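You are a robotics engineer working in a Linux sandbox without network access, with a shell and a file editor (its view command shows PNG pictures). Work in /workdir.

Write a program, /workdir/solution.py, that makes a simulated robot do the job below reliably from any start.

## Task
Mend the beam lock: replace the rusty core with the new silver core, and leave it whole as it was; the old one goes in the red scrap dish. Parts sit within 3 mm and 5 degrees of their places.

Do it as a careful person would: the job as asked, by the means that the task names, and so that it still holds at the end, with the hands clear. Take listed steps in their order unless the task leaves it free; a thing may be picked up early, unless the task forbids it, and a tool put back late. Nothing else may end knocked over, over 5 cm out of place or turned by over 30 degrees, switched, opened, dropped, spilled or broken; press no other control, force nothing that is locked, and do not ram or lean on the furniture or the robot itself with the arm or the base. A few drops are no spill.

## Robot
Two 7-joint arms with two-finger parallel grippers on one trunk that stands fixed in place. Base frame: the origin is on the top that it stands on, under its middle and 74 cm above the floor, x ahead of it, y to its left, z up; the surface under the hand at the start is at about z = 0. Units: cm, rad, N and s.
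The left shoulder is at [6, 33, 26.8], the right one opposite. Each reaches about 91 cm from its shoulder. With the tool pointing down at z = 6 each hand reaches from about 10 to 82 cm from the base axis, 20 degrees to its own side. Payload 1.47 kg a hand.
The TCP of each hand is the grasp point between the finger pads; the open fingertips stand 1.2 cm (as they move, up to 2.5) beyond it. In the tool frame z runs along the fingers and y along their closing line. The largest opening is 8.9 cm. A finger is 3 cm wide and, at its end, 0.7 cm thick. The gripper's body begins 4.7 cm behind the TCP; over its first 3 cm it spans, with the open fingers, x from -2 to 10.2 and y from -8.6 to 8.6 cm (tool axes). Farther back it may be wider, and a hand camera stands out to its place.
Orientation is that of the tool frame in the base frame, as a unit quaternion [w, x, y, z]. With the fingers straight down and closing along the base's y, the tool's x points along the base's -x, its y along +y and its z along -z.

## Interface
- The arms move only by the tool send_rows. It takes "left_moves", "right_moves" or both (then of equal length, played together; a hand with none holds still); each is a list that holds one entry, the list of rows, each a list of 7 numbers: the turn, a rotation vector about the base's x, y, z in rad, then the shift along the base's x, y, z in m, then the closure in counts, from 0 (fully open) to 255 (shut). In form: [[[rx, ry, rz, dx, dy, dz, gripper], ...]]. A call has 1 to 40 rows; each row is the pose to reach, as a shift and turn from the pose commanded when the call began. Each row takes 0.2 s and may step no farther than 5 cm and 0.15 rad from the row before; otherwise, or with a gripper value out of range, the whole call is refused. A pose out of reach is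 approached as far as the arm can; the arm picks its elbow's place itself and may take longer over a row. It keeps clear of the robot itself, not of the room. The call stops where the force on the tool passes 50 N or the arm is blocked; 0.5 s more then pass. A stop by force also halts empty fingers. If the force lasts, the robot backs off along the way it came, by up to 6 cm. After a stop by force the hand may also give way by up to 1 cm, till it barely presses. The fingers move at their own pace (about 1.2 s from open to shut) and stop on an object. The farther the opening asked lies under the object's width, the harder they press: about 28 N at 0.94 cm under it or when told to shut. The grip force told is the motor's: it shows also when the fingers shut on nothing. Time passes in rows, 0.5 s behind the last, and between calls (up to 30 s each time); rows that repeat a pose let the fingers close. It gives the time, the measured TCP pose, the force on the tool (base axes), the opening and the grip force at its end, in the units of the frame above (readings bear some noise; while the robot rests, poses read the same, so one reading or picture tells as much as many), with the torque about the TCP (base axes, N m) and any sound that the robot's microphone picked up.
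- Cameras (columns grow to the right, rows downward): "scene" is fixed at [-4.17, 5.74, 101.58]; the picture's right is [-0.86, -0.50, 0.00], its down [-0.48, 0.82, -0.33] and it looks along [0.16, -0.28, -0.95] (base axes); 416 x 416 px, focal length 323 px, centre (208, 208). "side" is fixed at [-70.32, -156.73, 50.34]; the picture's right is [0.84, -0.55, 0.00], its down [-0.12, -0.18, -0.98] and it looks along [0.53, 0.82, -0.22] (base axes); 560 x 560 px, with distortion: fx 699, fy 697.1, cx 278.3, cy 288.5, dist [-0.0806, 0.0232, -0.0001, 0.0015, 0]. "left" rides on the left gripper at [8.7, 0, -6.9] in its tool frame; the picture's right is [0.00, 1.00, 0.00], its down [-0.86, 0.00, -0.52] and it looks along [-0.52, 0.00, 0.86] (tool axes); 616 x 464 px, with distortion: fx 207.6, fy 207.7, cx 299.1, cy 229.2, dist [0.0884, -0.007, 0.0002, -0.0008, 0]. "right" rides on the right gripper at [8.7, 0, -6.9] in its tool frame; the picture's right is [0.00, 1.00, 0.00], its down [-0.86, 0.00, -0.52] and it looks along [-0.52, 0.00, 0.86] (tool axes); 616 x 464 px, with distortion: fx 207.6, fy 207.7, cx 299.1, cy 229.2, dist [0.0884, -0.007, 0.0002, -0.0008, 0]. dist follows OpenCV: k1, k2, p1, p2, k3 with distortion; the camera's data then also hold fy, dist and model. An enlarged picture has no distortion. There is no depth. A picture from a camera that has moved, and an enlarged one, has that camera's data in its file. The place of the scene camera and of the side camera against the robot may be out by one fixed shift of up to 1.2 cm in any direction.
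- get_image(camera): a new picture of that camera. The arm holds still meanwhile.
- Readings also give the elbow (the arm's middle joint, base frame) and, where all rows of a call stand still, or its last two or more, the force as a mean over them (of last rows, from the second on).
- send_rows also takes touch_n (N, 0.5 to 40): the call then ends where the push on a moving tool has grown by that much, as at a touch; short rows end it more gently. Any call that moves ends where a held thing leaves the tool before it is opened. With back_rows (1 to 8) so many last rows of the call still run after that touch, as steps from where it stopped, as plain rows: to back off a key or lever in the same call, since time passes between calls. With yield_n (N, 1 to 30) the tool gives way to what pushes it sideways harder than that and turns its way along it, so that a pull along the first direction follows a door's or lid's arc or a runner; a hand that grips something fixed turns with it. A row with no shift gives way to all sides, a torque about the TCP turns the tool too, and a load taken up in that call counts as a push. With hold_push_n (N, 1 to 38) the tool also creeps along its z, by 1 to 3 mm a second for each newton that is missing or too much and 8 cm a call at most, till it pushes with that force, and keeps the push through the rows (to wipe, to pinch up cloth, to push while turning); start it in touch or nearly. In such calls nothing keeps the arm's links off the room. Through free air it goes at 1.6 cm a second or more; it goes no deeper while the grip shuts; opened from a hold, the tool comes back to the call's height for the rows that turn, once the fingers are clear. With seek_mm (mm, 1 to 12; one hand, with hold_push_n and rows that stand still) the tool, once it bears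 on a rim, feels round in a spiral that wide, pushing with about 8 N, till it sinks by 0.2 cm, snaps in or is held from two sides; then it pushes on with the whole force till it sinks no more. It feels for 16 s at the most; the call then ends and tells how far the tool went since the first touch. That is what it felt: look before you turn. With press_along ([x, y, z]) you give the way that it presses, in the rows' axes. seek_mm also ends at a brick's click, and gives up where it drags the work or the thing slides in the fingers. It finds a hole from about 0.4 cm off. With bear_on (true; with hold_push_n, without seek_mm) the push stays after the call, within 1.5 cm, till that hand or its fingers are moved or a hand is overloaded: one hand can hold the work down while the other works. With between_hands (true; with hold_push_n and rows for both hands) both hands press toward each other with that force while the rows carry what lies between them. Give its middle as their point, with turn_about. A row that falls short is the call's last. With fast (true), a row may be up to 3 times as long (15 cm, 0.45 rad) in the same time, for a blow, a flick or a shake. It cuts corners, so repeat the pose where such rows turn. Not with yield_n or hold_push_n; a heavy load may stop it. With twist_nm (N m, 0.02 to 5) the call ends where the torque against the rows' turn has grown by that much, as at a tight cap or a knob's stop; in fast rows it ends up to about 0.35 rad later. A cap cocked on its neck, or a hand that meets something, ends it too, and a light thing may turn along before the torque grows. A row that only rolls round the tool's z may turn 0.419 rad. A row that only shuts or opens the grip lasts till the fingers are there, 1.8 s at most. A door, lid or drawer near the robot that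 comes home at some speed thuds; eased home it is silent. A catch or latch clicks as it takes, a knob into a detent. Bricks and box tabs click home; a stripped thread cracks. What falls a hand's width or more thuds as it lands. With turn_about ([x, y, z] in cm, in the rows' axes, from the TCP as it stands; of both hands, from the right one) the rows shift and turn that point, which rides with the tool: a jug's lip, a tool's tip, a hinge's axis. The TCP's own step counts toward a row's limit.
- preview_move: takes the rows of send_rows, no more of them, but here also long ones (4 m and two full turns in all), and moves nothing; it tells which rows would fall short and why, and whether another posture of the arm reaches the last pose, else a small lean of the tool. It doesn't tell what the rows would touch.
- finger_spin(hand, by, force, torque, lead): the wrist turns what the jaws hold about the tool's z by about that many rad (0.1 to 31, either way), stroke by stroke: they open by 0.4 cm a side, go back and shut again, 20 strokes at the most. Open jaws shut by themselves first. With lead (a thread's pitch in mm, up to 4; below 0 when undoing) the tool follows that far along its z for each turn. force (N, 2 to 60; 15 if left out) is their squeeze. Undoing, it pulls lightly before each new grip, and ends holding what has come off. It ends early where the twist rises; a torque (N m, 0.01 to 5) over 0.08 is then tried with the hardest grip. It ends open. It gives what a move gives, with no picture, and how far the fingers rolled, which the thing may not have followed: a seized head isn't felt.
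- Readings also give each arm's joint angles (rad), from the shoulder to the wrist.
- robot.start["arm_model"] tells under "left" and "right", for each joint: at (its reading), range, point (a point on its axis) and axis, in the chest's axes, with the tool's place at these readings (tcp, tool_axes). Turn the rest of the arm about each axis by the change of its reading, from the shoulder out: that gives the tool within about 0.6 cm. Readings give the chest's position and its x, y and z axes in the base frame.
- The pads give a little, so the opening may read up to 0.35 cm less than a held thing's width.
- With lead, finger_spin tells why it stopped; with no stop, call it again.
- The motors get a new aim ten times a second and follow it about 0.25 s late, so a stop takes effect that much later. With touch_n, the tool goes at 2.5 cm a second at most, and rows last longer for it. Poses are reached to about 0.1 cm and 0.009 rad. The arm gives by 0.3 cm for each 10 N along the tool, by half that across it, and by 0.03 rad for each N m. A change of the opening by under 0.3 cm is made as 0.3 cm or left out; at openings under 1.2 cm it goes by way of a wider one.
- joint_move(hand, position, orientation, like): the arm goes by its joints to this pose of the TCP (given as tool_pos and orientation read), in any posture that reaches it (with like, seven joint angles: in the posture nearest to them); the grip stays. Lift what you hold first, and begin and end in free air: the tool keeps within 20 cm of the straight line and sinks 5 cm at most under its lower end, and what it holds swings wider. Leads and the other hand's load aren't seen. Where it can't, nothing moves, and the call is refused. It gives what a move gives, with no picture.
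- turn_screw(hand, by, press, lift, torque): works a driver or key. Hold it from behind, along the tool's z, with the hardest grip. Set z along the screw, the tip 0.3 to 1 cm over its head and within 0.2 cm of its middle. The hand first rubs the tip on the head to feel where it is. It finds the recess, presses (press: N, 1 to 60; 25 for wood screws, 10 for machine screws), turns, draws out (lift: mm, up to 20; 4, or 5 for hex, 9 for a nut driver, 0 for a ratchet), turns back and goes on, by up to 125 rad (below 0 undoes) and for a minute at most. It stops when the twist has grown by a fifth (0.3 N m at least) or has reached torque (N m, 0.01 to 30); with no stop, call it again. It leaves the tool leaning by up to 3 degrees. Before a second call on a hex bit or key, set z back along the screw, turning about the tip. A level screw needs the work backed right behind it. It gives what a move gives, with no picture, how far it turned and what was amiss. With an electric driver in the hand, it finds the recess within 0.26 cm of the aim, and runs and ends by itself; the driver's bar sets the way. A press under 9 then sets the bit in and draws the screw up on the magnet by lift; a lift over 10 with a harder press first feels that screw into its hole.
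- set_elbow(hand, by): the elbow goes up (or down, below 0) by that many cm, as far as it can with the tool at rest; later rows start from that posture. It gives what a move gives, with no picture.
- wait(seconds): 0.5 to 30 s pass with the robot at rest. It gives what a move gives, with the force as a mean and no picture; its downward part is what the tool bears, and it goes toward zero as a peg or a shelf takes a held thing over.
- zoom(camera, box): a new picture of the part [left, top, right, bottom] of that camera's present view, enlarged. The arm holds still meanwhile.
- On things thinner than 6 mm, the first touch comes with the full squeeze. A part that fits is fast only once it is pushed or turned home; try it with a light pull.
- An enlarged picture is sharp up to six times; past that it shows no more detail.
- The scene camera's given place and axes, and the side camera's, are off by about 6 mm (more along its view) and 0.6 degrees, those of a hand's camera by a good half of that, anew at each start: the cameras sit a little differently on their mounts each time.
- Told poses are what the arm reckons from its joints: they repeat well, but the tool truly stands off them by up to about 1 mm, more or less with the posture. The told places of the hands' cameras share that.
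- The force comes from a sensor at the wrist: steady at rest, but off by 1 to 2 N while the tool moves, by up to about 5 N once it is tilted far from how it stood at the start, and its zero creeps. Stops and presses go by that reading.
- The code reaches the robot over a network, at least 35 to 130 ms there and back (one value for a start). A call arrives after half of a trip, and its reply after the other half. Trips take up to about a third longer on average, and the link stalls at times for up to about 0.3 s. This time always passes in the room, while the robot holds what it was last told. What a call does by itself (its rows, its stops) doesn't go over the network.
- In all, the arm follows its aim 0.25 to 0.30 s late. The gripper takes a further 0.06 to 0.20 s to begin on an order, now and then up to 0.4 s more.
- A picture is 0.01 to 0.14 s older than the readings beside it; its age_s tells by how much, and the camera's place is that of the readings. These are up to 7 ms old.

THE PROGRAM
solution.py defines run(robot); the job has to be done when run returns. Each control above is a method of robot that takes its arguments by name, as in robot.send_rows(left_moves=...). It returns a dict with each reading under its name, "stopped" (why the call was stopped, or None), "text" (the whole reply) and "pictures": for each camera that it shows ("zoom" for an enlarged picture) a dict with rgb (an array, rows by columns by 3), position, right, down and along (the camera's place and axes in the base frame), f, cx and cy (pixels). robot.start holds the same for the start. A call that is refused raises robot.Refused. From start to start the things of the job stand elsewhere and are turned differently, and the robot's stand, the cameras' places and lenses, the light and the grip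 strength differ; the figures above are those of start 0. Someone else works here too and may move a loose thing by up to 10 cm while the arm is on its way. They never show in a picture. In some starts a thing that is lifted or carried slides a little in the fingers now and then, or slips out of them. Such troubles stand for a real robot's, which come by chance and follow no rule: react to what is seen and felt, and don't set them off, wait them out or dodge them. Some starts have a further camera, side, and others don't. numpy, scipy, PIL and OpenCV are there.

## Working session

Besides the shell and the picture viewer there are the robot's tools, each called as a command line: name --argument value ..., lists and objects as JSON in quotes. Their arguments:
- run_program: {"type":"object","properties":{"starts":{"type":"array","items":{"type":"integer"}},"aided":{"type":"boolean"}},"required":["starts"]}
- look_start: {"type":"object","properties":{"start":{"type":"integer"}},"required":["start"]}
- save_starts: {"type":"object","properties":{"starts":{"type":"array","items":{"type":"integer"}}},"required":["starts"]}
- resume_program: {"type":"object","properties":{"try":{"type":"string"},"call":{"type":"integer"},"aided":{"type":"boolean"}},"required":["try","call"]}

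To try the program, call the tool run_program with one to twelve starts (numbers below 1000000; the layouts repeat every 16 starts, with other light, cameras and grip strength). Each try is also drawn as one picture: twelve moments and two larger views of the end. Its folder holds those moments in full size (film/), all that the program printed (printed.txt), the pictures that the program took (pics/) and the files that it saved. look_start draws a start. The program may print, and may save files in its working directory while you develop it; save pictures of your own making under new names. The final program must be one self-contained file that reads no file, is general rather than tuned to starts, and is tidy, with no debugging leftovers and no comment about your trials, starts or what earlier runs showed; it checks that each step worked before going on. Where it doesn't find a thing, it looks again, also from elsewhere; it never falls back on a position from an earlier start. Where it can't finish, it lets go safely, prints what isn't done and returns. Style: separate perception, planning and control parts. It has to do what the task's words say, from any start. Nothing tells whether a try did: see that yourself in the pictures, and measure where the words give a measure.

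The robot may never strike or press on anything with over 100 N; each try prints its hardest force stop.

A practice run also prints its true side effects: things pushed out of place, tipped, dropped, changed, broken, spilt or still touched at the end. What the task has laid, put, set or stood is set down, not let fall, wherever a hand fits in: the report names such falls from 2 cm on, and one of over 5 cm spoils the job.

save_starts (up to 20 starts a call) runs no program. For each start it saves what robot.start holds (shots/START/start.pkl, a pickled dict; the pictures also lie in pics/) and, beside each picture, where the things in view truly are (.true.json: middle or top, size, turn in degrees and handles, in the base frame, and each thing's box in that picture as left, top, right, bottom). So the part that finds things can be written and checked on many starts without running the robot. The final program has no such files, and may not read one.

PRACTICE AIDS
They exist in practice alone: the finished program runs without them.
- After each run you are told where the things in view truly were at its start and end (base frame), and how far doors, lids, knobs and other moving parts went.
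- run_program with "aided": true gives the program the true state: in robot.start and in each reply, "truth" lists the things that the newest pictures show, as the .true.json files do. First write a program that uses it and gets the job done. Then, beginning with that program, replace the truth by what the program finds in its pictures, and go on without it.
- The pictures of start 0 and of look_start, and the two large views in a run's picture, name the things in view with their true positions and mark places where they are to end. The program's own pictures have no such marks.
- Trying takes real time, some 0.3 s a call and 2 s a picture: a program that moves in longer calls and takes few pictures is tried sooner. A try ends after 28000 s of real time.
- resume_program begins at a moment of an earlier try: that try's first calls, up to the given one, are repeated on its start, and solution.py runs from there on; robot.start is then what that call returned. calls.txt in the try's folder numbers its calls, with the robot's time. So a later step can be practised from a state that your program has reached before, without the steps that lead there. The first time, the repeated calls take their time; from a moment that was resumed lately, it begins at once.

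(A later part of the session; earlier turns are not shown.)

```bash
cd /workdir; cat src/c_plan.py src/d_control.py
```

```text
# =============================================================================
# Planning
# =============================================================================

# The arm stretched upward, from its shoulder: a point on each joint's axis, and the TCP.
JOINT_POINTS = np.array([[0, 0, 0], [0, 0, 0], [0, 0, 0], [5.25, 0, 29.3],
                         [-2.5, 0, 63.55], [-2.5, 0, 63.55], [-10.1, 0, 73.25]])
STRETCHED_TOOL = Pose([-10.1, 0, 88.23], np.diag([-1.0, -1.0, 1.0]))

# Balls that cover the stretched right arm (the left is its mirror image): link, x, y, z, radius.
ARM_BALLS = np.array(
    [[0, 0, 0, z, 5.2] for z in (-24, -20, -16, -12)]
    + [[1, 0, -0.5, -8, 5.2], [1, 0, -1, -4, 5.2], [1, 0, -1.5, 0, 5.4], [1, 0, 3, 0, 5.2]]
    + [[2, 0, 8, 0, 5.4], [2, 0, 8.3, 5, 5.2], [2, 0, 8.3, 10, 5.4], [2, 0, 3, 10, 5.2], [2, 0, -0.5, 10, 5.2],
       [2, 0, 0, 15, 5]]
    + [[3, 0, 0, 20, 5], [3, 2.5, 1.5, 25, 5], [3, 5.25, 3, 29.3, 5], [3, 5.25, -2, 29.3, 5]]
    + [[4, 5.25, -6.5, 29.3, 5], [4, 1.5, -7, 34, 4.6], [4, -2.5, -6.5, 38.5, 4.8], [4, -2.5, -0.5, 38.5, 4.8],
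       [4, -2.5, 0, 43, 4.6]]
    + [[5, -2.5, 0, 48, 4.5], [5, -2.5, -3.5, 53, 3.6], [5, -2.5, -6, 58, 3.4], [5, -2.5, -5.5, 63.55, 4]]
    + [[6, -2.5, 1.5, 63.55, 4.4], [6, -6.3, 0.5, 64, 4.4], [6, -10.1, 0, 64.5, 4.4], [6, -10.1, 0, 68.5, 4.2]])

# Balls that cover the gripper's body and its camera, in the tool frame: x, y, z, radius.
HAND_BALLS = np.array([[0, 0, -15.5, 4.2], [0, 0, -12, 4.2], [0, -1.5, -9, 3.6], [0, 1.5, -9, 3.6],
                       [5, 0, -10, 2.6], [8.5, -1.6, -7.7, 2.3], [8.5, 1.6, -7.7, 2.3]])


def finger_balls(opening):
    """Balls that cover the two fingers and their links, in the tool frame."""
    half, tip = opening / 2, fingertip(opening)
    one = [[0, 3.2 + 0.35 * half, -6, 2.0], [0, 1.9 + 0.85 * half, tip - 5.2, 1.9], [0, half + 0.6, tip - 3, 1.5]]
    one += [[x, half + 0.35, tip - 0.6, 0.6] for x in (-1, 0, 1)]
    return np.vstack([one, np.multiply(one, [1, -1, 1, 1])])


MEETING = np.array([28.0, 0.0, 23.0])
SPARE_OPENING = 1.0
HOVER = 6.0


def approach(tool, height=HOVER):
    return [tool.shifted(height * UP), tool]


class Kinematics:
    """Forward and inverse kinematics of one arm."""

    def __init__(self, start, side):
        model = start["arm_model"][side]
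        self.shoulder = np.add(start["chest position"], model["point"][0])
        self.sense = np.sign(model["axis"][0][2])
        self.axes = [Y if k % 2 else UP * self.sense for k in range(7)]
        self.low, self.high = np.array(model["range"]).T

    def frames(self, joints):
        """How each link has moved from the stretched arm, for many postures: turns and shifts."""
        joints = np.atleast_2d(joints)
        turns, shifts = [np.tile(np.eye(3), (len(joints), 1, 1))], [np.tile(self.shoulder, (len(joints), 1))]
        for axis, point, angle in zip(self.axes, JOINT_POINTS, joints.T):
            turn = turns[-1] @ spin(axis, angle)
            shifts.append(shifts[-1] + turns[-1] @ point - turn @ point)
            turns.append(turn)
        return np.stack(turns, 1), np.stack(shifts, 1)

    def tool(self, joints):
        turns, shifts = self.frames(joints)
        return Pose(shifts[0, 7], turns[0, 7]) @ STRETCHED_TOOL

    def balls(self, joints, opening, load=None):
        """Centres (posture, ball, xyz), radii and links of the balls that cover the arm."""
        hand = np.vstack([HAND_BALLS, finger_balls(opening), np.reshape([] if load is None else load, (-1, 4))])
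        links = np.r_[ARM_BALLS[:, 0], np.full(len(hand), 7)].astype(int)
        points = np.vstack([ARM_BALLS[:, 1:4] * [1, self.sense, 1], STRETCHED_TOOL(hand[:, :3])])
        turns, shifts = self.frames(joints)
        centres = np.einsum("nbij,bj->nbi", turns[:, links], points) + shifts[:, links]
        return centres, np.r_[ARM_BALLS[:, 4], hand[:, 3]], links

    def postures(self, pose, step=0.05):
        """All postures within the joints' ranges that reach a pose, sampled over the last joint."""
        q7 = np.arange(self.low[6], self.high[6], step)
        link6 = pose.rot @ STRETCHED_TOOL.rot.T @ spin(self.axes[6], -q7)
        reach = pose.pos + link6 @ (JOINT_POINTS[5] - STRETCHED_TOOL.pos) - self.shoulder
        upper, fore = JOINT_POINTS[3], JOINT_POINTS[5] - JOINT_POINTS[3]
        cosine = ((reach ** 2).sum(1) - upper @ upper - fore @ fore) / (2 * np.linalg.norm(upper) * np.linalg.norm(fore))
        keep = np.abs(cosine) < 1
        if not keep.any():
            return np.zeros((0, 7))
        q7, link6, along = q7[keep], link6[keep], unit(reach[keep])
        q4 = np.arccos(cosine[keep]) + np.arctan2(upper[0], upper[2]) - np.arctan2(fore[0], fore[2])
        bend = spin(Y, q4)
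        own_along = unit(upper + bend @ fore)
        own_across = np.cross(Y, own_along)
        # The elbow swings about the line to the wrist until the forearm is square to joint 6.
        axis6 = link6[:, :, 1]
        lean = (axis6 * along).sum(1)
        first = axis6 - lean[:, None] * along
        size = np.linalg.norm(first, axis=1) + 1e-9
        first /= size[:, None]
        cosine = -lean * (bend[:, :, 2] * own_along).sum(1) / (size * (bend[:, :, 2] * own_across).sum(1))
        sine = np.sqrt(np.maximum(1 - cosine ** 2, 0))
        found = []
        for swing, flip in itertools.product((1, -1), (1, -1)):
            across = cosine[:, None] * first + swing * sine[:, None] * np.cross(along, first)
            link3 = (np.stack([along, across, np.cross(along, across)], 2)
                     @ np.stack([own_along, own_across, np.cross(own_along, own_across)], 1))
            wrist = np.swapaxes(link3 @ bend, 1, 2) @ link6
            joints = np.c_[self.sense * np.arctan2(flip * link3[:, 1, 2], flip * link3[:, 0, 2]),
                           flip * np.arccos(np.clip(link3[:, 2, 2], -1, 1)),
                           self.sense * np.arctan2(flip * link3[:, 2, 1], -flip * link3[:, 2, 0]), q4,
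                           self.sense * np.arctan2(-wrist[:, 0, 1], wrist[:, 1, 1]),
                           np.arctan2(-wrist[:, 2, 0], wrist[:, 2, 2]), q7]
            found.append(joints[(np.abs(cosine) <= 1) & (self.slack(joints) > 0)])
        return np.vstack(found)

    def slack(self, joints):
        """The least distance of any joint from an end of its range."""
        return np.minimum(joints - self.low, self.high - joints).min(-1)

    def follow(self, joints, pose):
        """Where many postures end when they go to a pose with the least joint motion.

        Also gives how freely each can move there (the Jacobian's least singular value)."""
        joints = np.array(joints, float)
        for _ in range(40):
            turns, shifts = self.frames(joints)
            tcp = turns[:, 7] @ STRETCHED_TOOL.pos + shifts[:, 7]
            left = np.c_[pose.pos - tcp, 25 * rotvec(pose.rot @ np.swapaxes(turns[:, 7] @ STRETCHED_TOOL.rot, 1, 2))]
            axes = np.einsum("nkij,kj->nki", turns[:, :7], np.array(self.axes))
            points = np.einsum("nkij,kj->nki", turns[:, :7], JOINT_POINTS) + shifts[:, :7]
            rates = np.concatenate([np.cross(axes, tcp[:, None] - points), 25 * axes], 2)
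            square = np.swapaxes(rates, 1, 2) @ rates
            size = np.linalg.norm(left, axis=1)
            if np.percentile(size, 90) < 0.01:
                break
            left *= np.minimum(1, 2.5 / (size + 1e-9))[:, None]
            joints += (rates @ np.linalg.solve(square + 0.3 * np.eye(6), left[..., None]))[..., 0]
        freedom = np.sqrt(np.maximum(np.linalg.eigvalsh(square)[:, 0], 0))
        return joints, np.where(size < 0.1, freedom, 0)


class Room:
    """The space that the arms may use, and the boxes in it that they keep clear of."""

    def __init__(self, scene):
        self.scene = scene
        self.low, self.high = np.array([-35.0, -70.0, 0.0]), np.array([68.0, 49.0, 88.0])
        self.fixed = [box([-2, 0, 6], [9.5, 3.5, 6]),       # the camera mast and its foot
                      box([0, 0, 45], [2.2, 2.2, 45], Pose([0, 0, 10], spin(Y, -0.245)))]

    def widen(self, points, by):
        """Takes the space to either side of some points as free of walls."""
        sideways = np.reshape(points, (-1, 3))[:, 1]
        self.low[1], self.high[1] = min(self.low[1], sideways.min() - by), max(self.high[1], sideways.max() + by)

    def to_things(self, points, parts=True, but=None):
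        """How far each point is from the nearest box."""
        boxes = self.fixed + [(thing.pose @ frame, half) for thing in self.scene.standing(but)
                              if parts or not isinstance(thing, Part) for frame, half in thing.boxes]
        if self.scene.leaflet.pose is None:
            boxes.append(box([50, 0, 14], [20, 100, 14]))    # what hasn't been seen yet
        least = np.inf
        for frame, half in boxes:
            out = np.abs(frame.local(points)) - half
            least = np.minimum(least, np.linalg.norm(np.maximum(out, 0), axis=-1) + np.minimum(out.max(-1), 0))
        return least

    def distance(self, points, parts=True):
        """How far each point is from the bounds and from the nearest box."""
        return np.minimum(np.minimum(points - self.low, self.high - points).min(-1), self.to_things(points, parts))


class Planner:
    """Chooses postures, and joint paths between them."""

    # Raised and pointing ahead, with the shoulder's bulge turned away from the work.
    REST = np.array([2.4, 0.35, -2.4, 1.75, 0.0, 1.55, 0.0])

    def __init__(self, start, room):
        self.arms = {side: Kinematics(start, side) for side in SIDES}
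        self.room = room
        self.random = np.random.default_rng(0)

    def clearance(self, side, joints, opening, other=None, load=None):
        """The least gap of each posture to the room, to the arm itself and to the other arm.

        Without a load (balls in the tool frame) the fingers are at work and may touch things."""
        arm = self.arms[side]
        centres, radii, links = arm.balls(joints, opening, load)
        other_joints, other_opening = other or (self.REST, 0.0)
        theirs, their_radii, _ = self.arms[other_side(side)].balls(other_joints, other_opening)

        def least_gap(one, one_radii, two, two_radii):
            square = (one ** 2).sum(-1)[:, :, None] + (two ** 2).sum(-1)[:, None] - 2 * one @ np.swapaxes(two, 1, 2)
            return (np.sqrt(np.maximum(square, 0)) - one_radii[:, None] - two_radii).min((1, 2))

        travelling = load is not None
        body = (links > 1) & ((radii > 1.6) | travelling)
        gaps = [(self.room.distance(centres[:, body], travelling) - radii[body]).min(1) * (1 if travelling else 2),
                least_gap(centres[:, body], radii[body], theirs, their_radii)]
        for near, far in ((links <= 2, links >= 5), ((links == 3) | (links == 4), links == 7), (links == 0, links == 4)):
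            gaps.append(least_gap(centres[:, near], radii[near], centres[:, far], radii[far]))
        gaps.append(least_gap(centres[:, links == 5], radii[links == 5],
                              centres[:, links == 7], radii[links == 7]) + 2)
        return np.min(gaps, 0)

    def rate(self, side, joints, poses, opening, other):
        """Takes postures through some poses. Gives where the usable ones end, and their merits."""
        arm, merit = self.arms[side], np.ones(len(joints))
        for pose in poses:
            if len(joints):
                joints, freedom = arm.follow(joints, pose)
                merit = np.min([merit, self.clearance(side, joints, opening, other) / 5, arm.slack(joints) / 0.35,
                                (freedom - 1.5) / 7, (1.7 - np.abs(joints[:, 1])) / 0.7], 0)
                joints, merit = joints[merit > -0.2], merit[merit > -0.2]
        return joints, merit

    def choices(self, side, poses, opening, near=None, other=None):
        """Postures at the first pose from which the arm can go through all poses, best first, with their merits."""
        joints, merit = self.rate(side, self.arms[side].postures(poses[-1], 0.1), poses[::-1], opening, other)
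        rank = merit - 0.1 * np.abs(joints[:, 1])
        if near is not None:
            rank -= 0.025 * np.linalg.norm(joints - near, axis=1)
        order = np.argsort(-rank)
        return joints[order], merit[order]

    def merit(self, side, poses, opening):
        """How well an arm reaches some poses: 1 with ease, under 0 not at all."""
        return self.choices(side, poses, opening)[1].max(initial=-1)

    def path(self, side, begin, end, opening, other, load):
        """Postures from begin to end with clear straight stretches between them."""
        arm = self.arms[side]
        at_ends = self.clearance(side, np.array([begin, end]), opening, other, load)

        def clear(a, b):
            joints = np.linspace(a, b, 2 + int(np.abs(b - a).max() / 0.04))
            # An end may be tighter than the way has to be; the margin grows with the distance from it.
            margin = np.min([np.minimum(gap - 0.4 + 6 * np.linalg.norm(joints - posture, axis=1), 3.0)
                             for gap, posture in zip(at_ends, (begin, end))], 0)
            return np.all(self.clearance(side, joints, opening, other, load) > margin)

        if clear(begin, end):
            return [begin, end]
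        trees = [[[begin]], [[end]]]
        for attempt in range(1500):
            spread = 0.3 + attempt / 300
            aim = begin + self.random.random() * (end - begin) + self.random.normal(0, spread, 7)
            aim = np.clip(aim, arm.low + 0.15, arm.high - 0.15)
            grown, waiting = trees[attempt % 2], trees[1 - attempt % 2]
            branch = min(grown, key=lambda way: np.linalg.norm(way[-1] - aim))
            aim = branch[-1] + (aim - branch[-1]) * min(1, 0.8 / np.linalg.norm(aim - branch[-1]))
            if not clear(branch[-1], aim):
                continue
            grown.append(branch + [aim])
            partner = min(waiting, key=lambda way: np.linalg.norm(way[-1] - aim))
            if clear(aim, partner[-1]):
                way = grown[-1] + partner[::-1]
                return self.shorten(way[::-1] if attempt % 2 else way, clear)
        return None

    def shorten(self, way, clear):
        for _ in range(60):
            if len(way) < 3:
                break
            i, j = np.sort(self.random.choice(len(way) - 1, 2, replace=False))
            a, b = (way[k] + self.random.random() * (way[k + 1] - way[k]) for k in (i, j))
            if clear(a, b):
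                way = way[:i + 1] + [a, b] + way[j + 1:]
        short, k = [way[0]], 0
        while k < len(way) - 1:
            k = next(j for j in range(len(way) - 1, k, -1) if j == k + 1 or clear(way[k], way[j]))
            short.append(way[k])
        return short

    # ---- grips and places

    def best_grip(self, part, opening, targets, sides=SIDES):
        """The hand and the grip that reach an upright part, and one of its targets, best."""
        def merit(side, grip):
            there = max((self.merit(side, approach(target @ grip), opening) for target in targets), default=1)
            return min(self.merit(side, approach(part.pose @ grip), opening), there)

        best, side, grip = max(((merit(side, grip), side, grip) for side in sides for grip in part.grips),
                               key=lambda entry: entry[0])
        if best < -0.15:
            raise Failure(f"no hand reaches the {part.name}")
        return side, grip

    def side_grips(self, part):
        """Ways to take a lying part from above: the tool's pose, the width, and whether its head stays free."""
        pose, grips = part.pose, []
        heading = np.arctan2(pose.rot[1, 2], pose.rot[0, 2])
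        points = Pose.level(*pose.pos[:2], 0, heading).local(pose(part.shape.points))
        lowest, length = points[:, 2].min(), points[:, 0].max()
        reach, width = part.stem
        ways = [(reach - 1.5 - back, 0, 0, width, True) for back in (0, 0.3, 0.6)]
        for middle in np.arange(1.0, length + 1, 0.4):
            ways.append((middle, 0, 0, 2 * np.abs(points[np.abs(points[:, 0] - middle) < 1.6, 1]).max(), False))
        ways += [(length / 2, aside, np.pi / 2, length, False) for aside in (0, -1.1, 1.1)]
        for (along, aside, turn, width, head_free), half_turn in itertools.product(ways, (0, np.pi)):
            tool = Pose([along, aside, lowest + 0.12 + fingertip(width)], spin(UP, turn + half_turn) @ DOWN)
            grips.append((Pose.level(*pose.pos[:2], 0, heading) @ tool, width, head_free))
        return grips

    def best_side_grip(self, part, sides=SIDES, to_hand_over=True):
        """The hand and the side grip that have room for the fingers; if it can be, one that leaves the head free."""
        ranked = []
        for tool, width, head_free in self.side_grips(part):
            fingers = finger_balls(width + SPARE_OPENING)
            room = (self.room.to_things(tool(fingers[:, :3]) + 0.3 * UP, but=part) - fingers[:, 3]).min()
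            central = -0.02 * np.linalg.norm((tool.pos - part.pose([0, 0, part.length / 2]))[:2])
            if room > -0.1:
                ranked.append((min(room, 0.3) + central + (head_free and to_hand_over and room > 0.15),
                               tool, width, head_free))
        ranked = sorted(ranked, key=lambda entry: -entry[0])[:12]
        options = []
        for (rank, tool, width, head_free), side in itertools.product(ranked, sides):
            merit = self.merit(side, approach(tool), width + SPARE_OPENING)
            if merit > -0.1:
                options.append((rank + 3 * min(merit, 0.35) + 0.1 * merit, side, tool, width, head_free))
        if not options:
            raise Failure(f"the fingers find no room at the {part.name}")
        return max(options, key=lambda entry: entry[0])[1:]

    def bare_spot(self, side, near, radius, opening):
        """A pose of the tool, pointing down at the table, with room for a radius around it."""
        lock = self.room.scene.lock.pose.pos
        spots = grid(45, 2) + [lock[0], lock[1], 0]
        spots = spots[(spots[:, 0] > 12) & (spots[:, 0] < 48)]
        columns = np.min([np.linalg.norm((spots - arm.shoulder)[:, :2], axis=1) for arm in self.arms.values()], 0)
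        room = np.minimum(self.room.to_things(spots + 0.5 * UP), columns - 8)
        cost = np.linalg.norm((spots - near)[:, :2], axis=1) + 15 * np.maximum(radius + 2 - room, 0)
        options, tried = [], []
        for spot in spots[np.argsort(cost)]:
            if len(tried) < 10 and all(np.linalg.norm(spot - old) > 5 for old in tried):
                tried.append(spot)
                for yaw in np.arange(4) * np.pi / 2:
                    tool = Pose(spot + 2.7 * UP, spin(UP, yaw) @ DOWN)
                    options.append((self.merit(side, approach(tool), opening) - 0.05 * len(tried), tool))
                if max(entry[0] for entry in options) > 0.6:
                    break
        return max(options, key=lambda entry: entry[0])[1]

    def lookout(self, point, height, sides=SIDES):
        """A hand and a pose of its tool from which its camera looks down on a point."""
        options = []
        for away in (0, 6, 12):
            place = np.r_[point[:2] + away * unit(np.subtract([27, 0], point[:2]) + 1e-6), height]
            for side, yaw in itertools.product(sides, np.arange(4) * np.pi / 2):
                tool = Pose(place, spin(UP, yaw) @ DOWN)
                options.append((self.merit(side, [tool], 6) - 0.02 * away - 0.01 * yaw, side, tool))
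            if max(entry[0] for entry in options) > 0.6:
                break
        return max(options, key=lambda entry: entry[0])[1:]

    @staticmethod
    def offer(side, hold):
        """The tool's pose for holding a part out to the other hand, with both tools leaning alike."""
        theirs = -hold.rot[:, 2]
        apart = unit(UP - theirs)
        up = -(UP + theirs) + 0.05 * X
        up = unit(up - apart * (up @ apart))
        aside = apart * (1 if side == "right" else -1)
        rot = np.array([np.cross(aside, up), aside, up])
        return Pose(MEETING - rot @ hold.pos, rot)


# =============================================================================
# Control
# =============================================================================

class Lost(Failure):
    """The held part has left the fingers."""


class Struck(Failure):
    """A travelling arm has met something."""


class Rig:
    """The robot: passes calls on and keeps both hands' readings fresh."""

    def __init__(self, robot, planner):
        self.robot, self.planner = robot, planner
        self.hands = {side: Hand(self, side) for side in SIDES}
        self.sounds = ""

    def call(self, control, **arguments):
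        reply = getattr(self.robot, control)(**arguments)
        for hand in self.hands.values():
            hand.read(reply)
        self.sounds += str(reply.get("heard") or "")
        return reply


class Hand:
    """One arm with its gripper."""

    def __init__(self, rig, side):
        self.rig, self.side = rig, side
        self.arm = rig.planner.arms[side]
        self.read(rig.robot.start)
        self.aim = self.pose        # the pose last commanded
        self.closure = 255 * (1 - min(self.opening / FULL_OPENING, 1))
        self.part, self.width = None, None      # what it holds, and the opening at which it took it

    @property
    def other(self):
        return self.rig.hands[other_side(self.side)]

    def read(self, reply):
        if self.side + "_tool_pos" in reply:
            w, x, y, z = reply[self.side + "_orientation"]
            self.pose = Pose(reply[self.side + "_tool_pos"], Rotation.from_quat([x, y, z, w]).as_matrix())
            self.force = np.array(reply[self.side + "_force"], float)
            self.opening = reply[self.side + "_grip_width"]
            self.joints = np.array(reply[self.side + "_joint angles"], float)

    def check_hold(self):
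        if self.part and self.opening < min(0.4 * self.width, self.width - 0.1):
            part, self.part = self.part, None
            part.put(part.pose)
            raise Lost(f"the {part.name} left the fingers")

    # ---- straight moves

    def rows(self, pose, step):
        shift, turn = pose.pos - self.aim.pos, rotvec(pose.rot @ self.aim.rot.T)
        count = int(np.clip(np.ceil(max(np.linalg.norm(shift) / step, np.linalg.norm(turn) / 0.1)), 1, 37))
        return [[*map(float, np.r_[turn, shift / 100] * k / count), float(self.closure)] for k in range(1, count + 1)]

    def move(self, pose, step=1.5, rest=0, **options):
        """Goes straight to a pose. Tells whether it got there without a stop."""
        rows = self.rows(pose, step)
        reply = self.rig.call("send_rows", **{self.side + "_moves": [rows + rows[-1:] * rest]}, **options)
        arrived = not reply["stopped"] and not any("out of reach" in key for key in reply)
        self.aim = pose if arrived else self.pose
        self.check_hold()
        return arrived

    def slide(self, by, step=1.0, **options):
        return self.move(self.aim.shifted(by), step, **options)

    def settle(self, pose, within=0.07):
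        """In free air: goes to a pose and corrects until the readings agree."""
        self.move(pose, rest=1)
        for _ in range(3):
            distance, angle = self.pose.gap(pose)
            if distance < within and angle < 0.012:
                break
            if distance > 0.25 or angle > 0.02:
                self.aim = self.pose
                self.move(pose, rest=1)
            else:
                self.move(self.aim.shifted(0.6 * (pose.pos - self.pose.pos)), rest=1)
        if self.pose.gap(pose)[0] > 0.4 or self.pose.gap(pose)[1] > 0.04:
            raise Failure(f"the {self.side} hand can't reach its pose")

    # ---- the fingers

    def set_opening(self, opening):
        closure = float(np.clip(255 * (1 - opening / FULL_OPENING), 0, 255))
        if closure != self.closure:
            self.closure = closure
            self.move(self.aim, rest=2)

    def grasp(self, part, least, most):
        """Shuts on a part. Tells whether the fingers stopped at a width that it has."""
        self.set_opening(0)
        if not least < self.opening < most:
            log('   grasp', self.opening, least, most)
            return False
        part.put(self.aim.inverse() @ part.pose, self)
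        self.part, self.width = part, self.opening
        return True

    def release(self, opening):
        if self.part and self.part.base is self:
            self.part.put(self.part.pose)
        self.part = None
        self.set_opening(opening)

    # ---- moves in contact

    def seek(self, reach_mm):
        """Feels round for a hole while bearing on its rim."""
        still = [[0.0] * 6 + [float(self.closure)]] * 3
        reply = self.rig.call("send_rows", **{self.side + "_moves": [still]}, hold_push_n=9, seek_mm=reach_mm)
        log('   seek', reply['stopped'], reply.get('heard'))
        self.aim = self.pose
        self.check_hold()

    def press(self, limit, zero, floor):
        """Pushes down in small steps, easing off side loads, until a snap, a force limit or a height."""
        load = np.zeros(3)
        for _ in range(45):
            if "snap" in self.rig.sounds or load[2] > limit or self.pose.pos[2] < floor:
                break
            self.slide([0.02 * load[0], 0.02 * load[1], -0.12])
            load = self.force - zero
        log('   press', load, self.pose.pos[2] - floor, self.rig.sounds)
        self.move(self.pose)

    # ---- long moves

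    def travel(self, poses, beside_other=False):
        """Goes to the first pose, in a posture from which the others are in reach."""
        planner = self.rig.planner
        if not beside_other:
            self.other.rest()
        other = (self.other.joints, self.other.opening)
        postures, merits = planner.choices(self.side, poses, self.opening, self.joints, other)
        tried = []
        for joints, merit in zip(postures, merits):
            if len(tried) < 5 and all(np.abs(joints - old).max() > 0.5 for old in tried):
                tried.append(joints)
                if not self.go_by_joints(joints):
                    log('   no way', joints)
                    continue
                got = planner.rate(self.side, self.joints[None], poses, self.opening, other)[1].max(initial=-1)
                if got > min(merit - 0.2, 0.4) and self.can_reach(poses):
                    self.settle(poses[0], 0.2)
                    return
                log('   got', got, merit, joints, self.joints)
        raise Failure(f"the {self.side} arm finds no way to {np.round(poses[-1].pos)}")

    def can_reach(self, poses):
        rows = [self.rows(pose, np.inf)[-1] for pose in poses]
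        text = self.rig.call("preview_move", **{self.side + "_moves": [rows]})["text"]
        if "every row is in reach" not in text: log('   preview', text[:300])
        return "every row is in reach" in text

    def rest(self):
        goal = np.r_[Planner.REST[:6], self.joints[6]]
        if np.abs(self.joints - goal).max() > 0.3 and not self.go_by_joints(goal):
            raise Failure(f"the {self.side} arm can't get out of the way")

    def go_by_joints(self, goal):
        """Takes the tool to where a posture has it; plans anew where the arm strays from the path."""
        load = [[*self.part.local(ball[:3]), ball[3]] for ball in self.part.balls] if self.part else []
        for _ in range(4):
            way = self.rig.planner.path(self.side, self.joints, goal, self.opening,
                                        (self.other.joints, self.other.opening), load)
            if way is None:
                return False
            steps = [joints for a, b in zip(way, way[1:])
                     for joints in np.linspace(a, b, 2 + int(np.abs((b - a) * STEP_WEIGHTS).max()))[1:]]
            if all(self.step_by_joints(joints) for joints in steps):
                break
        distance, angle = self.pose.gap(self.arm.tool(goal))
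        return distance < 1 and angle < 0.05

    def step_by_joints(self, joints):
        pose, before = self.arm.tool(joints), self.pose
        x, y, z, w = Rotation.from_matrix(pose.rot).as_quat().tolist()
        try:
            reply = self.rig.call("joint_move", hand=self.side, position=pose.pos.tolist(),
                                  orientation=[w, x, y, z], like=joints.tolist())
        except self.rig.robot.Refused as e:
            log('   refused', e, self.joints, joints)
            return False
        self.aim = self.pose if reply["stopped"] else pose
        if reply["stopped"] or np.abs(self.joints - joints).max() > 0.3: log('   jm', reply["stopped"], self.joints - joints)
        self.check_hold()
        if reply["stopped"]:
            ahead = unit(pose.pos - before.pos)
            self.rig.planner.room.fixed.append(box(self.pose.pos + 2 * ahead, [2, 2, 2]))
            self.slide(-8 * ahead, touch_n=10)
            raise Struck(f"the {self.side} arm met something at {np.round(self.pose.pos)}")
        return np.abs(self.joints - joints).max() < 0.5


STEP_WEIGHTS = np.array([1.25, 1.25, 1.25, 1.25, 1, 1, 0.6])
```

```bash
cd /workdir; cat src/e_job.py dev/hook.py dev/build.sh; ls dev shots; cat dev/pv.py
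```

```text
# =============================================================================
# The job
# =============================================================================

@dataclass
class Socket:
    """A hole that takes a part: in which thing, the part's poses in it, and how deep it goes."""
    base: Thing
    seats: list
    depth: float
    snaps: bool


class Job:
    ATTEMPTS = 7
    SURVEY_HEIGHT = 37.0

    def __init__(self, robot):
        self.scene = Scene()
        self.room = Room(self.scene)
        self.planner = Planner(robot.start, self.room)
        self.eyes = Eyes(robot, self.scene)
        self.rig = Rig(robot, self.planner)
        self.hands = self.rig.hands

    def steps(self):
        scene = self.scene
        return [("find the lock, the stand, the dish and the new core", self.survey),
                ("take the key out", lambda: self.park(scene.key, KEY_SLOT)),
                ("take the ring pin out", lambda: self.park(scene.pin, PIN_HOLE)),
                ("take the plate off", lambda: self.park(scene.plate)),
                ("put the rusty core in the scrap dish", self.scrap),
                ("fit the new core", lambda: self.fit(scene.new_core)),
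                ("fit the plate", lambda: self.fit(scene.plate)),
                ("fit the ring pin", lambda: self.fit(scene.pin)),
                ("fit the key", lambda: self.fit(scene.key))]

    def attempt(self, step):
        """Does a step. After a mishap it begins anew, from where things then are."""
        for left in reversed(range(self.ATTEMPTS)):
            try:
                return step()
            except Failure as trouble:
                log('  TROUBLE', trouble)
                if not left:
                    raise

    # ---- looking

    def survey(self):
        scene = self.scene
        for hand in self.hands.values():
            self.room.widen(hand.arm.balls(hand.joints, hand.opening)[0], 5)
            if hand.pose.pos[2] < self.SURVEY_HEIGHT:
                hand.slide((self.SURVEY_HEIGHT - hand.pose.pos[2]) * UP, 3)
        fixtures = [scene.lock, scene.leaflet, scene.stand, scene.dish]
        for k, (x, y) in enumerate([(25, -12), (25, 12), (25, -42), (25, 42), (33, -25), (33, 25)]):
            missing = [thing for thing in fixtures if thing.pose is None]
            hand = self.hands["left" if y > 0 else "right"]
            if k < 2 or (missing and y + 15 < self.room.high[1]):
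                hand.travel([Pose([x, y, self.SURVEY_HEIGHT], DOWN)])
                if k < 2:
                    self.calibrate(hand)
                for thing in missing:
                    if self.eyes.discover(hand, thing, np.array([x, y, 0]), 36) and thing is scene.lock:
                        self.room.widen(thing.pose.pos, 60)
        for thing in fixtures:
            if thing.pose is None:
                raise Failure(f"the {thing.name} isn't seen")
        self.find(scene.new_core, scene.stand.pose.pos)

    def calibrate(self, hand):
        """Shows a camera its own fingers, against another background if the first won't do."""
        for lean in (0, 0.35):
            hand.move(hand.aim.turned(Y, lean))
            sights = []
            for opening in (7.5, 4.5, 1.5):
                hand.set_opening(opening)
                sights += self.eyes.finger_sights(hand)
            hand.set_opening(7.5)
            if self.eyes.calibrate(hand.side, sights):
                return
        raise Failure(f"the {hand.side} camera doesn't make out its fingers")

    def find(self, thing, near, sides=SIDES):
        """Looks for a thing around a point, then all over the table."""
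        thing.put(None)
        middle = self.scene.lock.pose.pos[1] if thing is not self.scene.lock else near[1]
        elsewhere = sorted((np.array([24, middle + aside, 0]) for aside in (0, -24, 24, -46, 46)),
                           key=lambda point: np.linalg.norm(point - near))
        for point, height, radius in [(near, 26, 12), (near, 35, 17)] + [(point, 35, 17) for point in elsewhere]:
            side, tool = self.planner.lookout(point, height, sides)
            hand = self.hands[side]
            if not hand.part:
                hand.set_opening(7.5)
            hand.travel([tool])
            if self.eyes.discover(hand, thing, point * [1, 1, 0], radius):
                return
        raise Failure(f"the {thing.name} isn't seen")

    def check(self, hand, thing, at=None):
        """Measures a thing from near. If it isn't there, finds it and has the step begin anew."""
        if not self.eyes.locate(hand, thing, at):
            self.find(thing, thing.pose.pos, [hand.side] if hand.part else SIDES)
            raise Failure(f"the {thing.name} was not where it had been")

    # ---- the steps

    def park(self, part, hole=None):
        """Takes a part off the lock and puts it in a hole of the stand, or on the table."""
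        scene = self.scene
        if part.base is None and scene.lock.pose.local(part.pose.pos)[2] < 2:
            return
        socket = hole and Socket(scene.stand, [hole, hole.turned(UP, np.pi)], 1.4, False)
        hand = self.fetch(part, [scene.stand.pose @ seat for seat in socket.seats] if socket else [], False)
        if socket and part.upright:
            self.insert(hand, socket)
        else:
            self.lay_aside(hand)

    def scrap(self):
        part, dish = self.scene.old_core, self.scene.dish
        places = [Pose([x, y, 0.4], spin(UP, yaw)) for x, y in ((0, 0), (-2, -1), (2, -1), (-2, 1), (2, 1))
                  for yaw in np.arange(4) * np.pi / 2]
        hand = self.fetch(part, [dish.pose @ place for place in places[::3]], False)
        tools = [Pose(place.pos + 5 * UP, place.rot @ DOWN) for place in places]
        tool = max(tools, key=lambda tool: self.planner.merit(hand.side, approach(dish.pose @ tool), 3)
                   - 0.1 * np.linalg.norm(tool.pos[:2]))
        hand.travel(approach(dish.pose @ tool, 8))
        self.check(hand, dish)
        self.set_down(hand, dish.pose @ tool, 0.4)

    def fit(self, part):
        lock = self.scene.lock
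        seats = [part.seat] + [part.seat.turned(UP, np.pi)] * (part.shape is CORE_SHAPE)
        hand = self.fetch(part, [lock.pose @ seat for seat in seats], True)
        self.insert(hand, Socket(lock, seats, part.depth, True))

    # ---- taking

    def fetch(self, part, targets, upright):
        """Gets a part into a hand, if need be by its head. Gives that hand."""
        if part.base not in self.hands.values():
            if part.upright:
                self.take(part, targets)
            else:
                self.pick_up(part, upright)
        if upright and part.local.rot[2, 2] > -0.8:
            self.hand_over(part)
        return part.base

    def take(self, part, targets):
        """Takes an upright part from above, and draws it straight up."""
        opening = part.width + 1.5
        side, grip = self.planner.best_grip(part, opening, targets)
        hand = self.hands[side]
        hand.set_opening(opening)
        hand.travel(approach(part.pose @ grip))
        self.check(hand, part.base or part, part.local.pos + 2 * UP if part.base is self.scene.stand else None)
        self.close_on(hand, part, part.pose @ grip, part.width)
        self.rig.sounds = ""
        zero = hand.force
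        hand.slide(1.2 * UP, 0.15)
        log('  pulled', part.name, hand.side, hand.force - zero, self.rig.sounds)
        hand.slide((HOVER - 1.2) * UP)

    def pick_up(self, part, to_hand_over):
        """Takes a lying part. Where its head can't stay free for the other hand, lays it elsewhere first."""
        for _ in range(3):
            side, tool, width, head_free = self.planner.best_side_grip(part, SIDES, to_hand_over)
            hand = self.hands[side]
            hand.set_opening(width + SPARE_OPENING)
            hand.travel(approach(tool))
            grip = part.pose.inverse() @ tool
            self.check(hand, part)
            tool = part.pose @ grip
            tool = Pose(tool.pos, spin(UP, (tool @ Pose(rot=DOWN)).yaw) @ DOWN)
            log('  pick', side, grip.pos, width, head_free)
            self.close_on(hand, part, tool, width, 0.14 if head_free else 0.35)
            hand.slide(HOVER * UP)
            if head_free or not to_hand_over:
                return
            self.lay_aside(hand)
        raise Failure(f"the {part.name} can't be taken by its stem")

    def close_on(self, hand, part, tool, width, slack=0.14):
        opening = hand.opening
        hand.settle(tool.shifted(3 * UP))
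        if not (hand.move(tool, 0.4, touch_n=6) and hand.grasp(part, width * (1 - slack) - 0.06,
                                                               width * (1 + slack) + 0.06)):
            log('   closing', hand.pose.pos - tool.pos)
            hand.set_opening(opening)
            hand.move(tool.shifted(HOVER * UP))
            raise Failure(f"the fingers missed the {part.name}")

    def hand_over(self, part):
        """The hand that holds a part by its stem holds it out, and the other takes it by its head."""
        giver = part.base
        taker, opening = giver.other, part.width + 1.3
        giver.travel([self.planner.offer(giver.side, part.local)])
        taker.set_opening(opening)
        for _ in range(2):
            grip = max(part.grips, key=lambda grip: (part.pose @ grip).rot[:, 0] @ giver.pose.rot[:, 2])
            tool = part.pose @ grip
            taker.travel([tool @ Pose([0, 0, -5]), tool], beside_other=True)
            if not self.eyes.measure_offer(taker, part):
                raise Failure(f"the {part.name} isn't seen in the {giver.side} hand")
            grip = min(part.grips, key=lambda grip: (part.pose @ grip).gap(tool)[1])
            if (part.pose @ grip).gap(tool)[1] < 0.3:
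                break
        tool = part.pose @ grip
        taker.settle(tool @ Pose([0, 0, -2.5]))
        if not (taker.move(tool, 0.3, touch_n=6) and taker.grasp(part, part.width - 0.15, part.width + 0.15)):
            taker.set_opening(opening)
            taker.move(tool @ Pose([0, 0, -5]))
            raise Failure(f"the {taker.side} hand missed the {part.name}")
        log('  both', giver.force, taker.force)
        giver.release(giver.width + 1.5)
        giver.move(giver.aim @ Pose([0, 0, -7]))
        taker.move(taker.aim @ Pose([0, 0, -2]))

    # ---- putting

    def lay_aside(self, hand):
        """Sets the held part down on a bare spot of the table."""
        part = hand.part
        tool = self.planner.bare_spot(hand.side, hand.pose.pos, part.size, hand.opening + 1.5)
        hand.travel(approach(tool, 9))
        patch = Pose(tool.pos * [1, 1, 0], tool.rot)
        if not self.eyes.is_bare(hand, patch, [0.8 * part.size, 3.2]):
            self.room.fixed.append(box(patch.pos, [2, 2, 2]))
            raise Failure("the spot on the table is taken")
        self.set_down(hand, tool, 0)

    def set_down(self, hand, tool, ground):
        """Lowers the held part at a pose of the tool until it touches the ground, and lets go."""
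        part = hand.part
        lowest = min((tool @ part.local)(part.shape.points)[:, 2].min(), tool.pos[2] - fingertip(hand.opening))
        tool = tool.shifted((ground - lowest) * UP)
        hand.move(tool.shifted(1.5 * UP), 0.5, touch_n=5) and hand.move(tool.shifted(-0.6 * UP), 0.12, touch_n=4)
        log('  set down', part.name, hand.pose.pos - tool.pos)
        hand.move(hand.pose.shifted(0.03 * UP))
        hand.release(hand.width + 1.2)
        hand.slide(HOVER * UP)

    def insert(self, hand, socket):
        """Puts the held part into a socket."""
        part, base, depth = hand.part, socket.base, socket.depth
        seat = max(socket.seats, key=lambda seat: self.planner.merit(
            hand.side, approach(base.pose @ seat @ part.local.inverse()), hand.opening))
        hand.travel(approach(base.pose @ seat @ part.local.inverse(), depth + 4.5))
        self.check(hand, base, seat.pos + depth * UP)
        touched = False
        for _ in range(4):
            self.eyes.measure_hold(hand, touched)
            tool = base.pose @ seat @ part.local.inverse()
            hand.settle(tool.shifted((depth + 0.9) * UP))
            zero, self.rig.sounds = hand.force, ""
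            if hand.slide(-1.4 * UP, 0.1, touch_n=5):
                hand.slide((tool.pos[2] - 0.1 - hand.aim.pos[2]) * UP, 0.15, touch_n=5)
            short = hand.pose.pos[2] - tool.pos[2]
            log('  insert', part.name, short, self.rig.sounds)
            if short > depth - 0.35:
                hand.seek(4)
                log('  after seek', hand.pose.pos - tool.pos)
            if hand.pose.pos[2] - tool.pos[2] < min(depth, short + 0.3) - 0.3 or short < depth - 0.35:
                break
            # It stands on the rim, which tells how far it sticks out of the fingers.
            part.local = part.local.shifted((short - depth) * UP)
            touched = True
            hand.move(tool.shifted((depth + 3) * UP))
        else:
            raise Failure(f"the {part.name} doesn't find its hole")
        if socket.snaps:
            hand.press(18, zero, tool.pos[2] - 0.3)
        else:
            hand.move(hand.pose)
        hand.release(part.width + 1.3)
        part.put(seat, base)
        hand.aim = hand.pose
        hand.slide(3.4 * UP)
        if socket.snaps and "snap" not in self.rig.sounds:
            self.press_home(hand, part)
        hand.move(hand.aim.shifted(3 * UP))

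    def press_home(self, hand, part):
        """Presses on top of a part with the fingertips."""
        opening, rot = 0, spin(UP, (hand.aim @ Pose(rot=DOWN)).yaw) @ DOWN
        if part is self.scene.plate:
            opening, rot = 2.2, rot @ spin(UP, np.pi / 2 if hand.joints[6] < 0 else -np.pi / 2)
        top = Pose(part.pose([0, 0, part.length + fingertip(opening)]), rot)
        hand.set_opening(opening)
        hand.settle(top.shifted(1.3 * UP))
        zero = hand.force
        hand.slide(-1.3 * UP, 0.15, touch_n=5)
        hand.press(38, zero, top.pos[2] - 0.5)
        hand.slide(2 * UP)


KEY_SLOT, PIN_HOLE = Pose([3.4, -2, 0.9]), Pose([3.4, 3, 0.9])


def run(robot):
    job = Job(robot)
    for name, step in job.steps():
        log(name)
        job.attempt(step)


import pickle,time
np.set_printoptions(precision=2,suppress=True,linewidth=160)
OUT=open('log.txt','w')
def log(*a): print(*[round(float(x),2) if isinstance(x,(float,np.floating)) else x for x in a],file=OUT,flush=True)
LOG=[];TRUTH={}
NAMES={'beam lock':'carrier beam','stand':'core stand','scrap dish':'red scrap dish','leaflet':'beam lock leaflet','key':'blue key','ring pin':'ring pin','plate':'retaining plate','rusty core':'rusty core','new core':'new silver core'}
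def note(tag,hand,thing,view,pose,support):
    t=TRUTH.get(NAMES[thing.name]); e=''
    if t and pose is not None:
        c=pose([0,0,thing.length/2]) if isinstance(thing,Part) else pose([0,9.65,0]) if thing.name=='leaflet' else pose.pos
        e=f"err {(c-t['centre'])[:3 if isinstance(thing,Part) else 2]} yaw {(np.degrees(pose.yaw)-t['yaw']+180)%360-180:.1f} tilt {np.degrees(np.arccos(min(1,pose.rot[2,2]))):.1f}/{t['tilt']}"
    log(f'   [{len(LOG)}]',tag,hand.side[0],thing.name,support,e)
    LOG.append(dict(tag=tag,side=hand.side,name=thing.name,png=cv2.imencode('.png',view.rgb)[1],f=view.focal,centre=view.centre,camera=(view.camera.pos,view.camera.rot),blockers=[b.astype('f4') for b in view.blockers],
      pose=None if pose is None else (pose.pos,pose.rot),before=None if thing.pose is None else (thing.pose.pos,thing.pose.rot),support=support,truth=dict(TRUTH),tool=(hand.pose.pos,hand.pose.rot),opening=hand.opening,
      fitted=[p.name for p in JOB[0].scene.things if p.base is thing is JOB[0].scene.lock]))
JOB=[]
_init=Job.__init__
def init(s,robot): _init(s,robot); JOB.append(s)
Job.__init__=init
class Spy:
    def __init__(s,r): s._r=r; s.start=r.start; s.Refused=r.Refused
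    def __getattr__(s,n):
        def f(**k):
            o=getattr(s._r,n)(**k)
            for t in o.get('truth') or []: TRUTH[t['name']]=t
            return o
        return f
_run=run
def run(robot):
    try: _run(Spy(robot))
    finally:
        pickle.dump(LOG,open('log.pkl','wb')); OUT.close()
        print(''.join(l for l in open('log.txt') if 'TROUBLE' in l)[:600],'cpu',round(time.process_time()))
cd /workdir; cat src/a_head.py src/b1_shapes.py src/b2_models.py src/b3_scene.py src/c_plan.py src/d_control.py src/e_job.py dev/hook.py $@ > solution.py; python -m pyflakes solution.py 2>/dev/null; python -c "import solution"
dev:
aid.py
aid2.py
base.py
build.sh
cal1.py
cal2.py
cal3.py
carve.py
carve2.py
delta0L.npy
e1.py
e10.py
e11.py
e12.py
e13.py
e14.py
e15.py
e16.py
e2.py
e3.py
e4.py
e5.py
e6.py
e7.py
e8.py
e9.py
edge.py
fix5.py
hook.py
kin0.py
log5.pkl
m.png
m1.png
m2.png
meet.py
mont.py
ov.py
pv.py
reach.py
rest.py
scenes0.png
scenes1.png
show.py
showlog.py
t1.py
t2.py
tab.py
tune.py
util.py
wall.py
wall2.py

shots:
0
1
10
11
12
13
14
15
2
3
4
5
6
7
8
9
import sys,time; sys.path.insert(0,'/workdir/dev')
from show import *
for f in('a_head','b1_shapes','b2_models'): exec(open(f'/workdir/src/{f}.py').read())
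np.set_printoptions(precision=3,suppress=True,linewidth=170)
MOUNT=Pose([8.67,0,-6.9],spin(Y,-np.radians(31.16))@spin(UP,np.pi/2))
def axes(p): return Rotation.from_matrix(np.c_[p['right'],p['down'],p['along']]).as_matrix()
def tool(r): return Pose(r['pos'],axes(r['pic'])@MOUNT.rot.T)
def flat(p):
    if 'dist' not in p: return p
    K=np.array([[p['f'],0,p['cx']],[0,p['fy'],p['cy']],[0,0,1]]); K2=K.copy(); K2[1,1]=p['f']
    return dict(p,rgb=cv2.undistort(p['rgb'],K,np.array(p['dist']),None,K2))
def calib(L,side,show=None):
    S=[(View(r['pic'],MOUNT),finger_lines(r['opening'])) for r in L if r['tag'].startswith('finger') and r['side']==side]
    starts=search(*S[-1],[Pose()],grid(0.9,0.06,MOUNT.rot.T[:2]),0.06,1)
    pose,sup=fit(S,Pose(),MOUNT,[.3,.3,.3,.008,.008,.008],0.2,starts[0][1])
    if show is not None: show+= [(f'{side} {sup:.2f}',draw(v,s.at(pose))) for v,s in S]
    return pose.inverse()@MOUNT,sup
def view(r,M,block=()):
    t=tool(r); return View(flat(r['pic']),t@M,gripper_shape(r['opening']).at(t).hulls+gripper_shape(r['other'][2]).at(Pose(*r['other'][:2])).hulls+list(block))
def draw(v,shape,im=None,col=(255,0,0)):
    im=v.rgb.copy() if im is None else im
    for x in v.project(v.edges(shape,3000)[0]): im[int(round(x[1])),int(round(x[0]))]=col
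    return im
def truth(r,name):
    return next((t for t in r['truth'] if t['name']==name),None)
def lev(t,z=0): return Pose.level(*t['centre'][:2],z,np.radians(t['yaw']))
def err(p,q): return np.r_[p.pos-q.pos,np.degrees(rotvec(p.rot@q.rot.T))]
```

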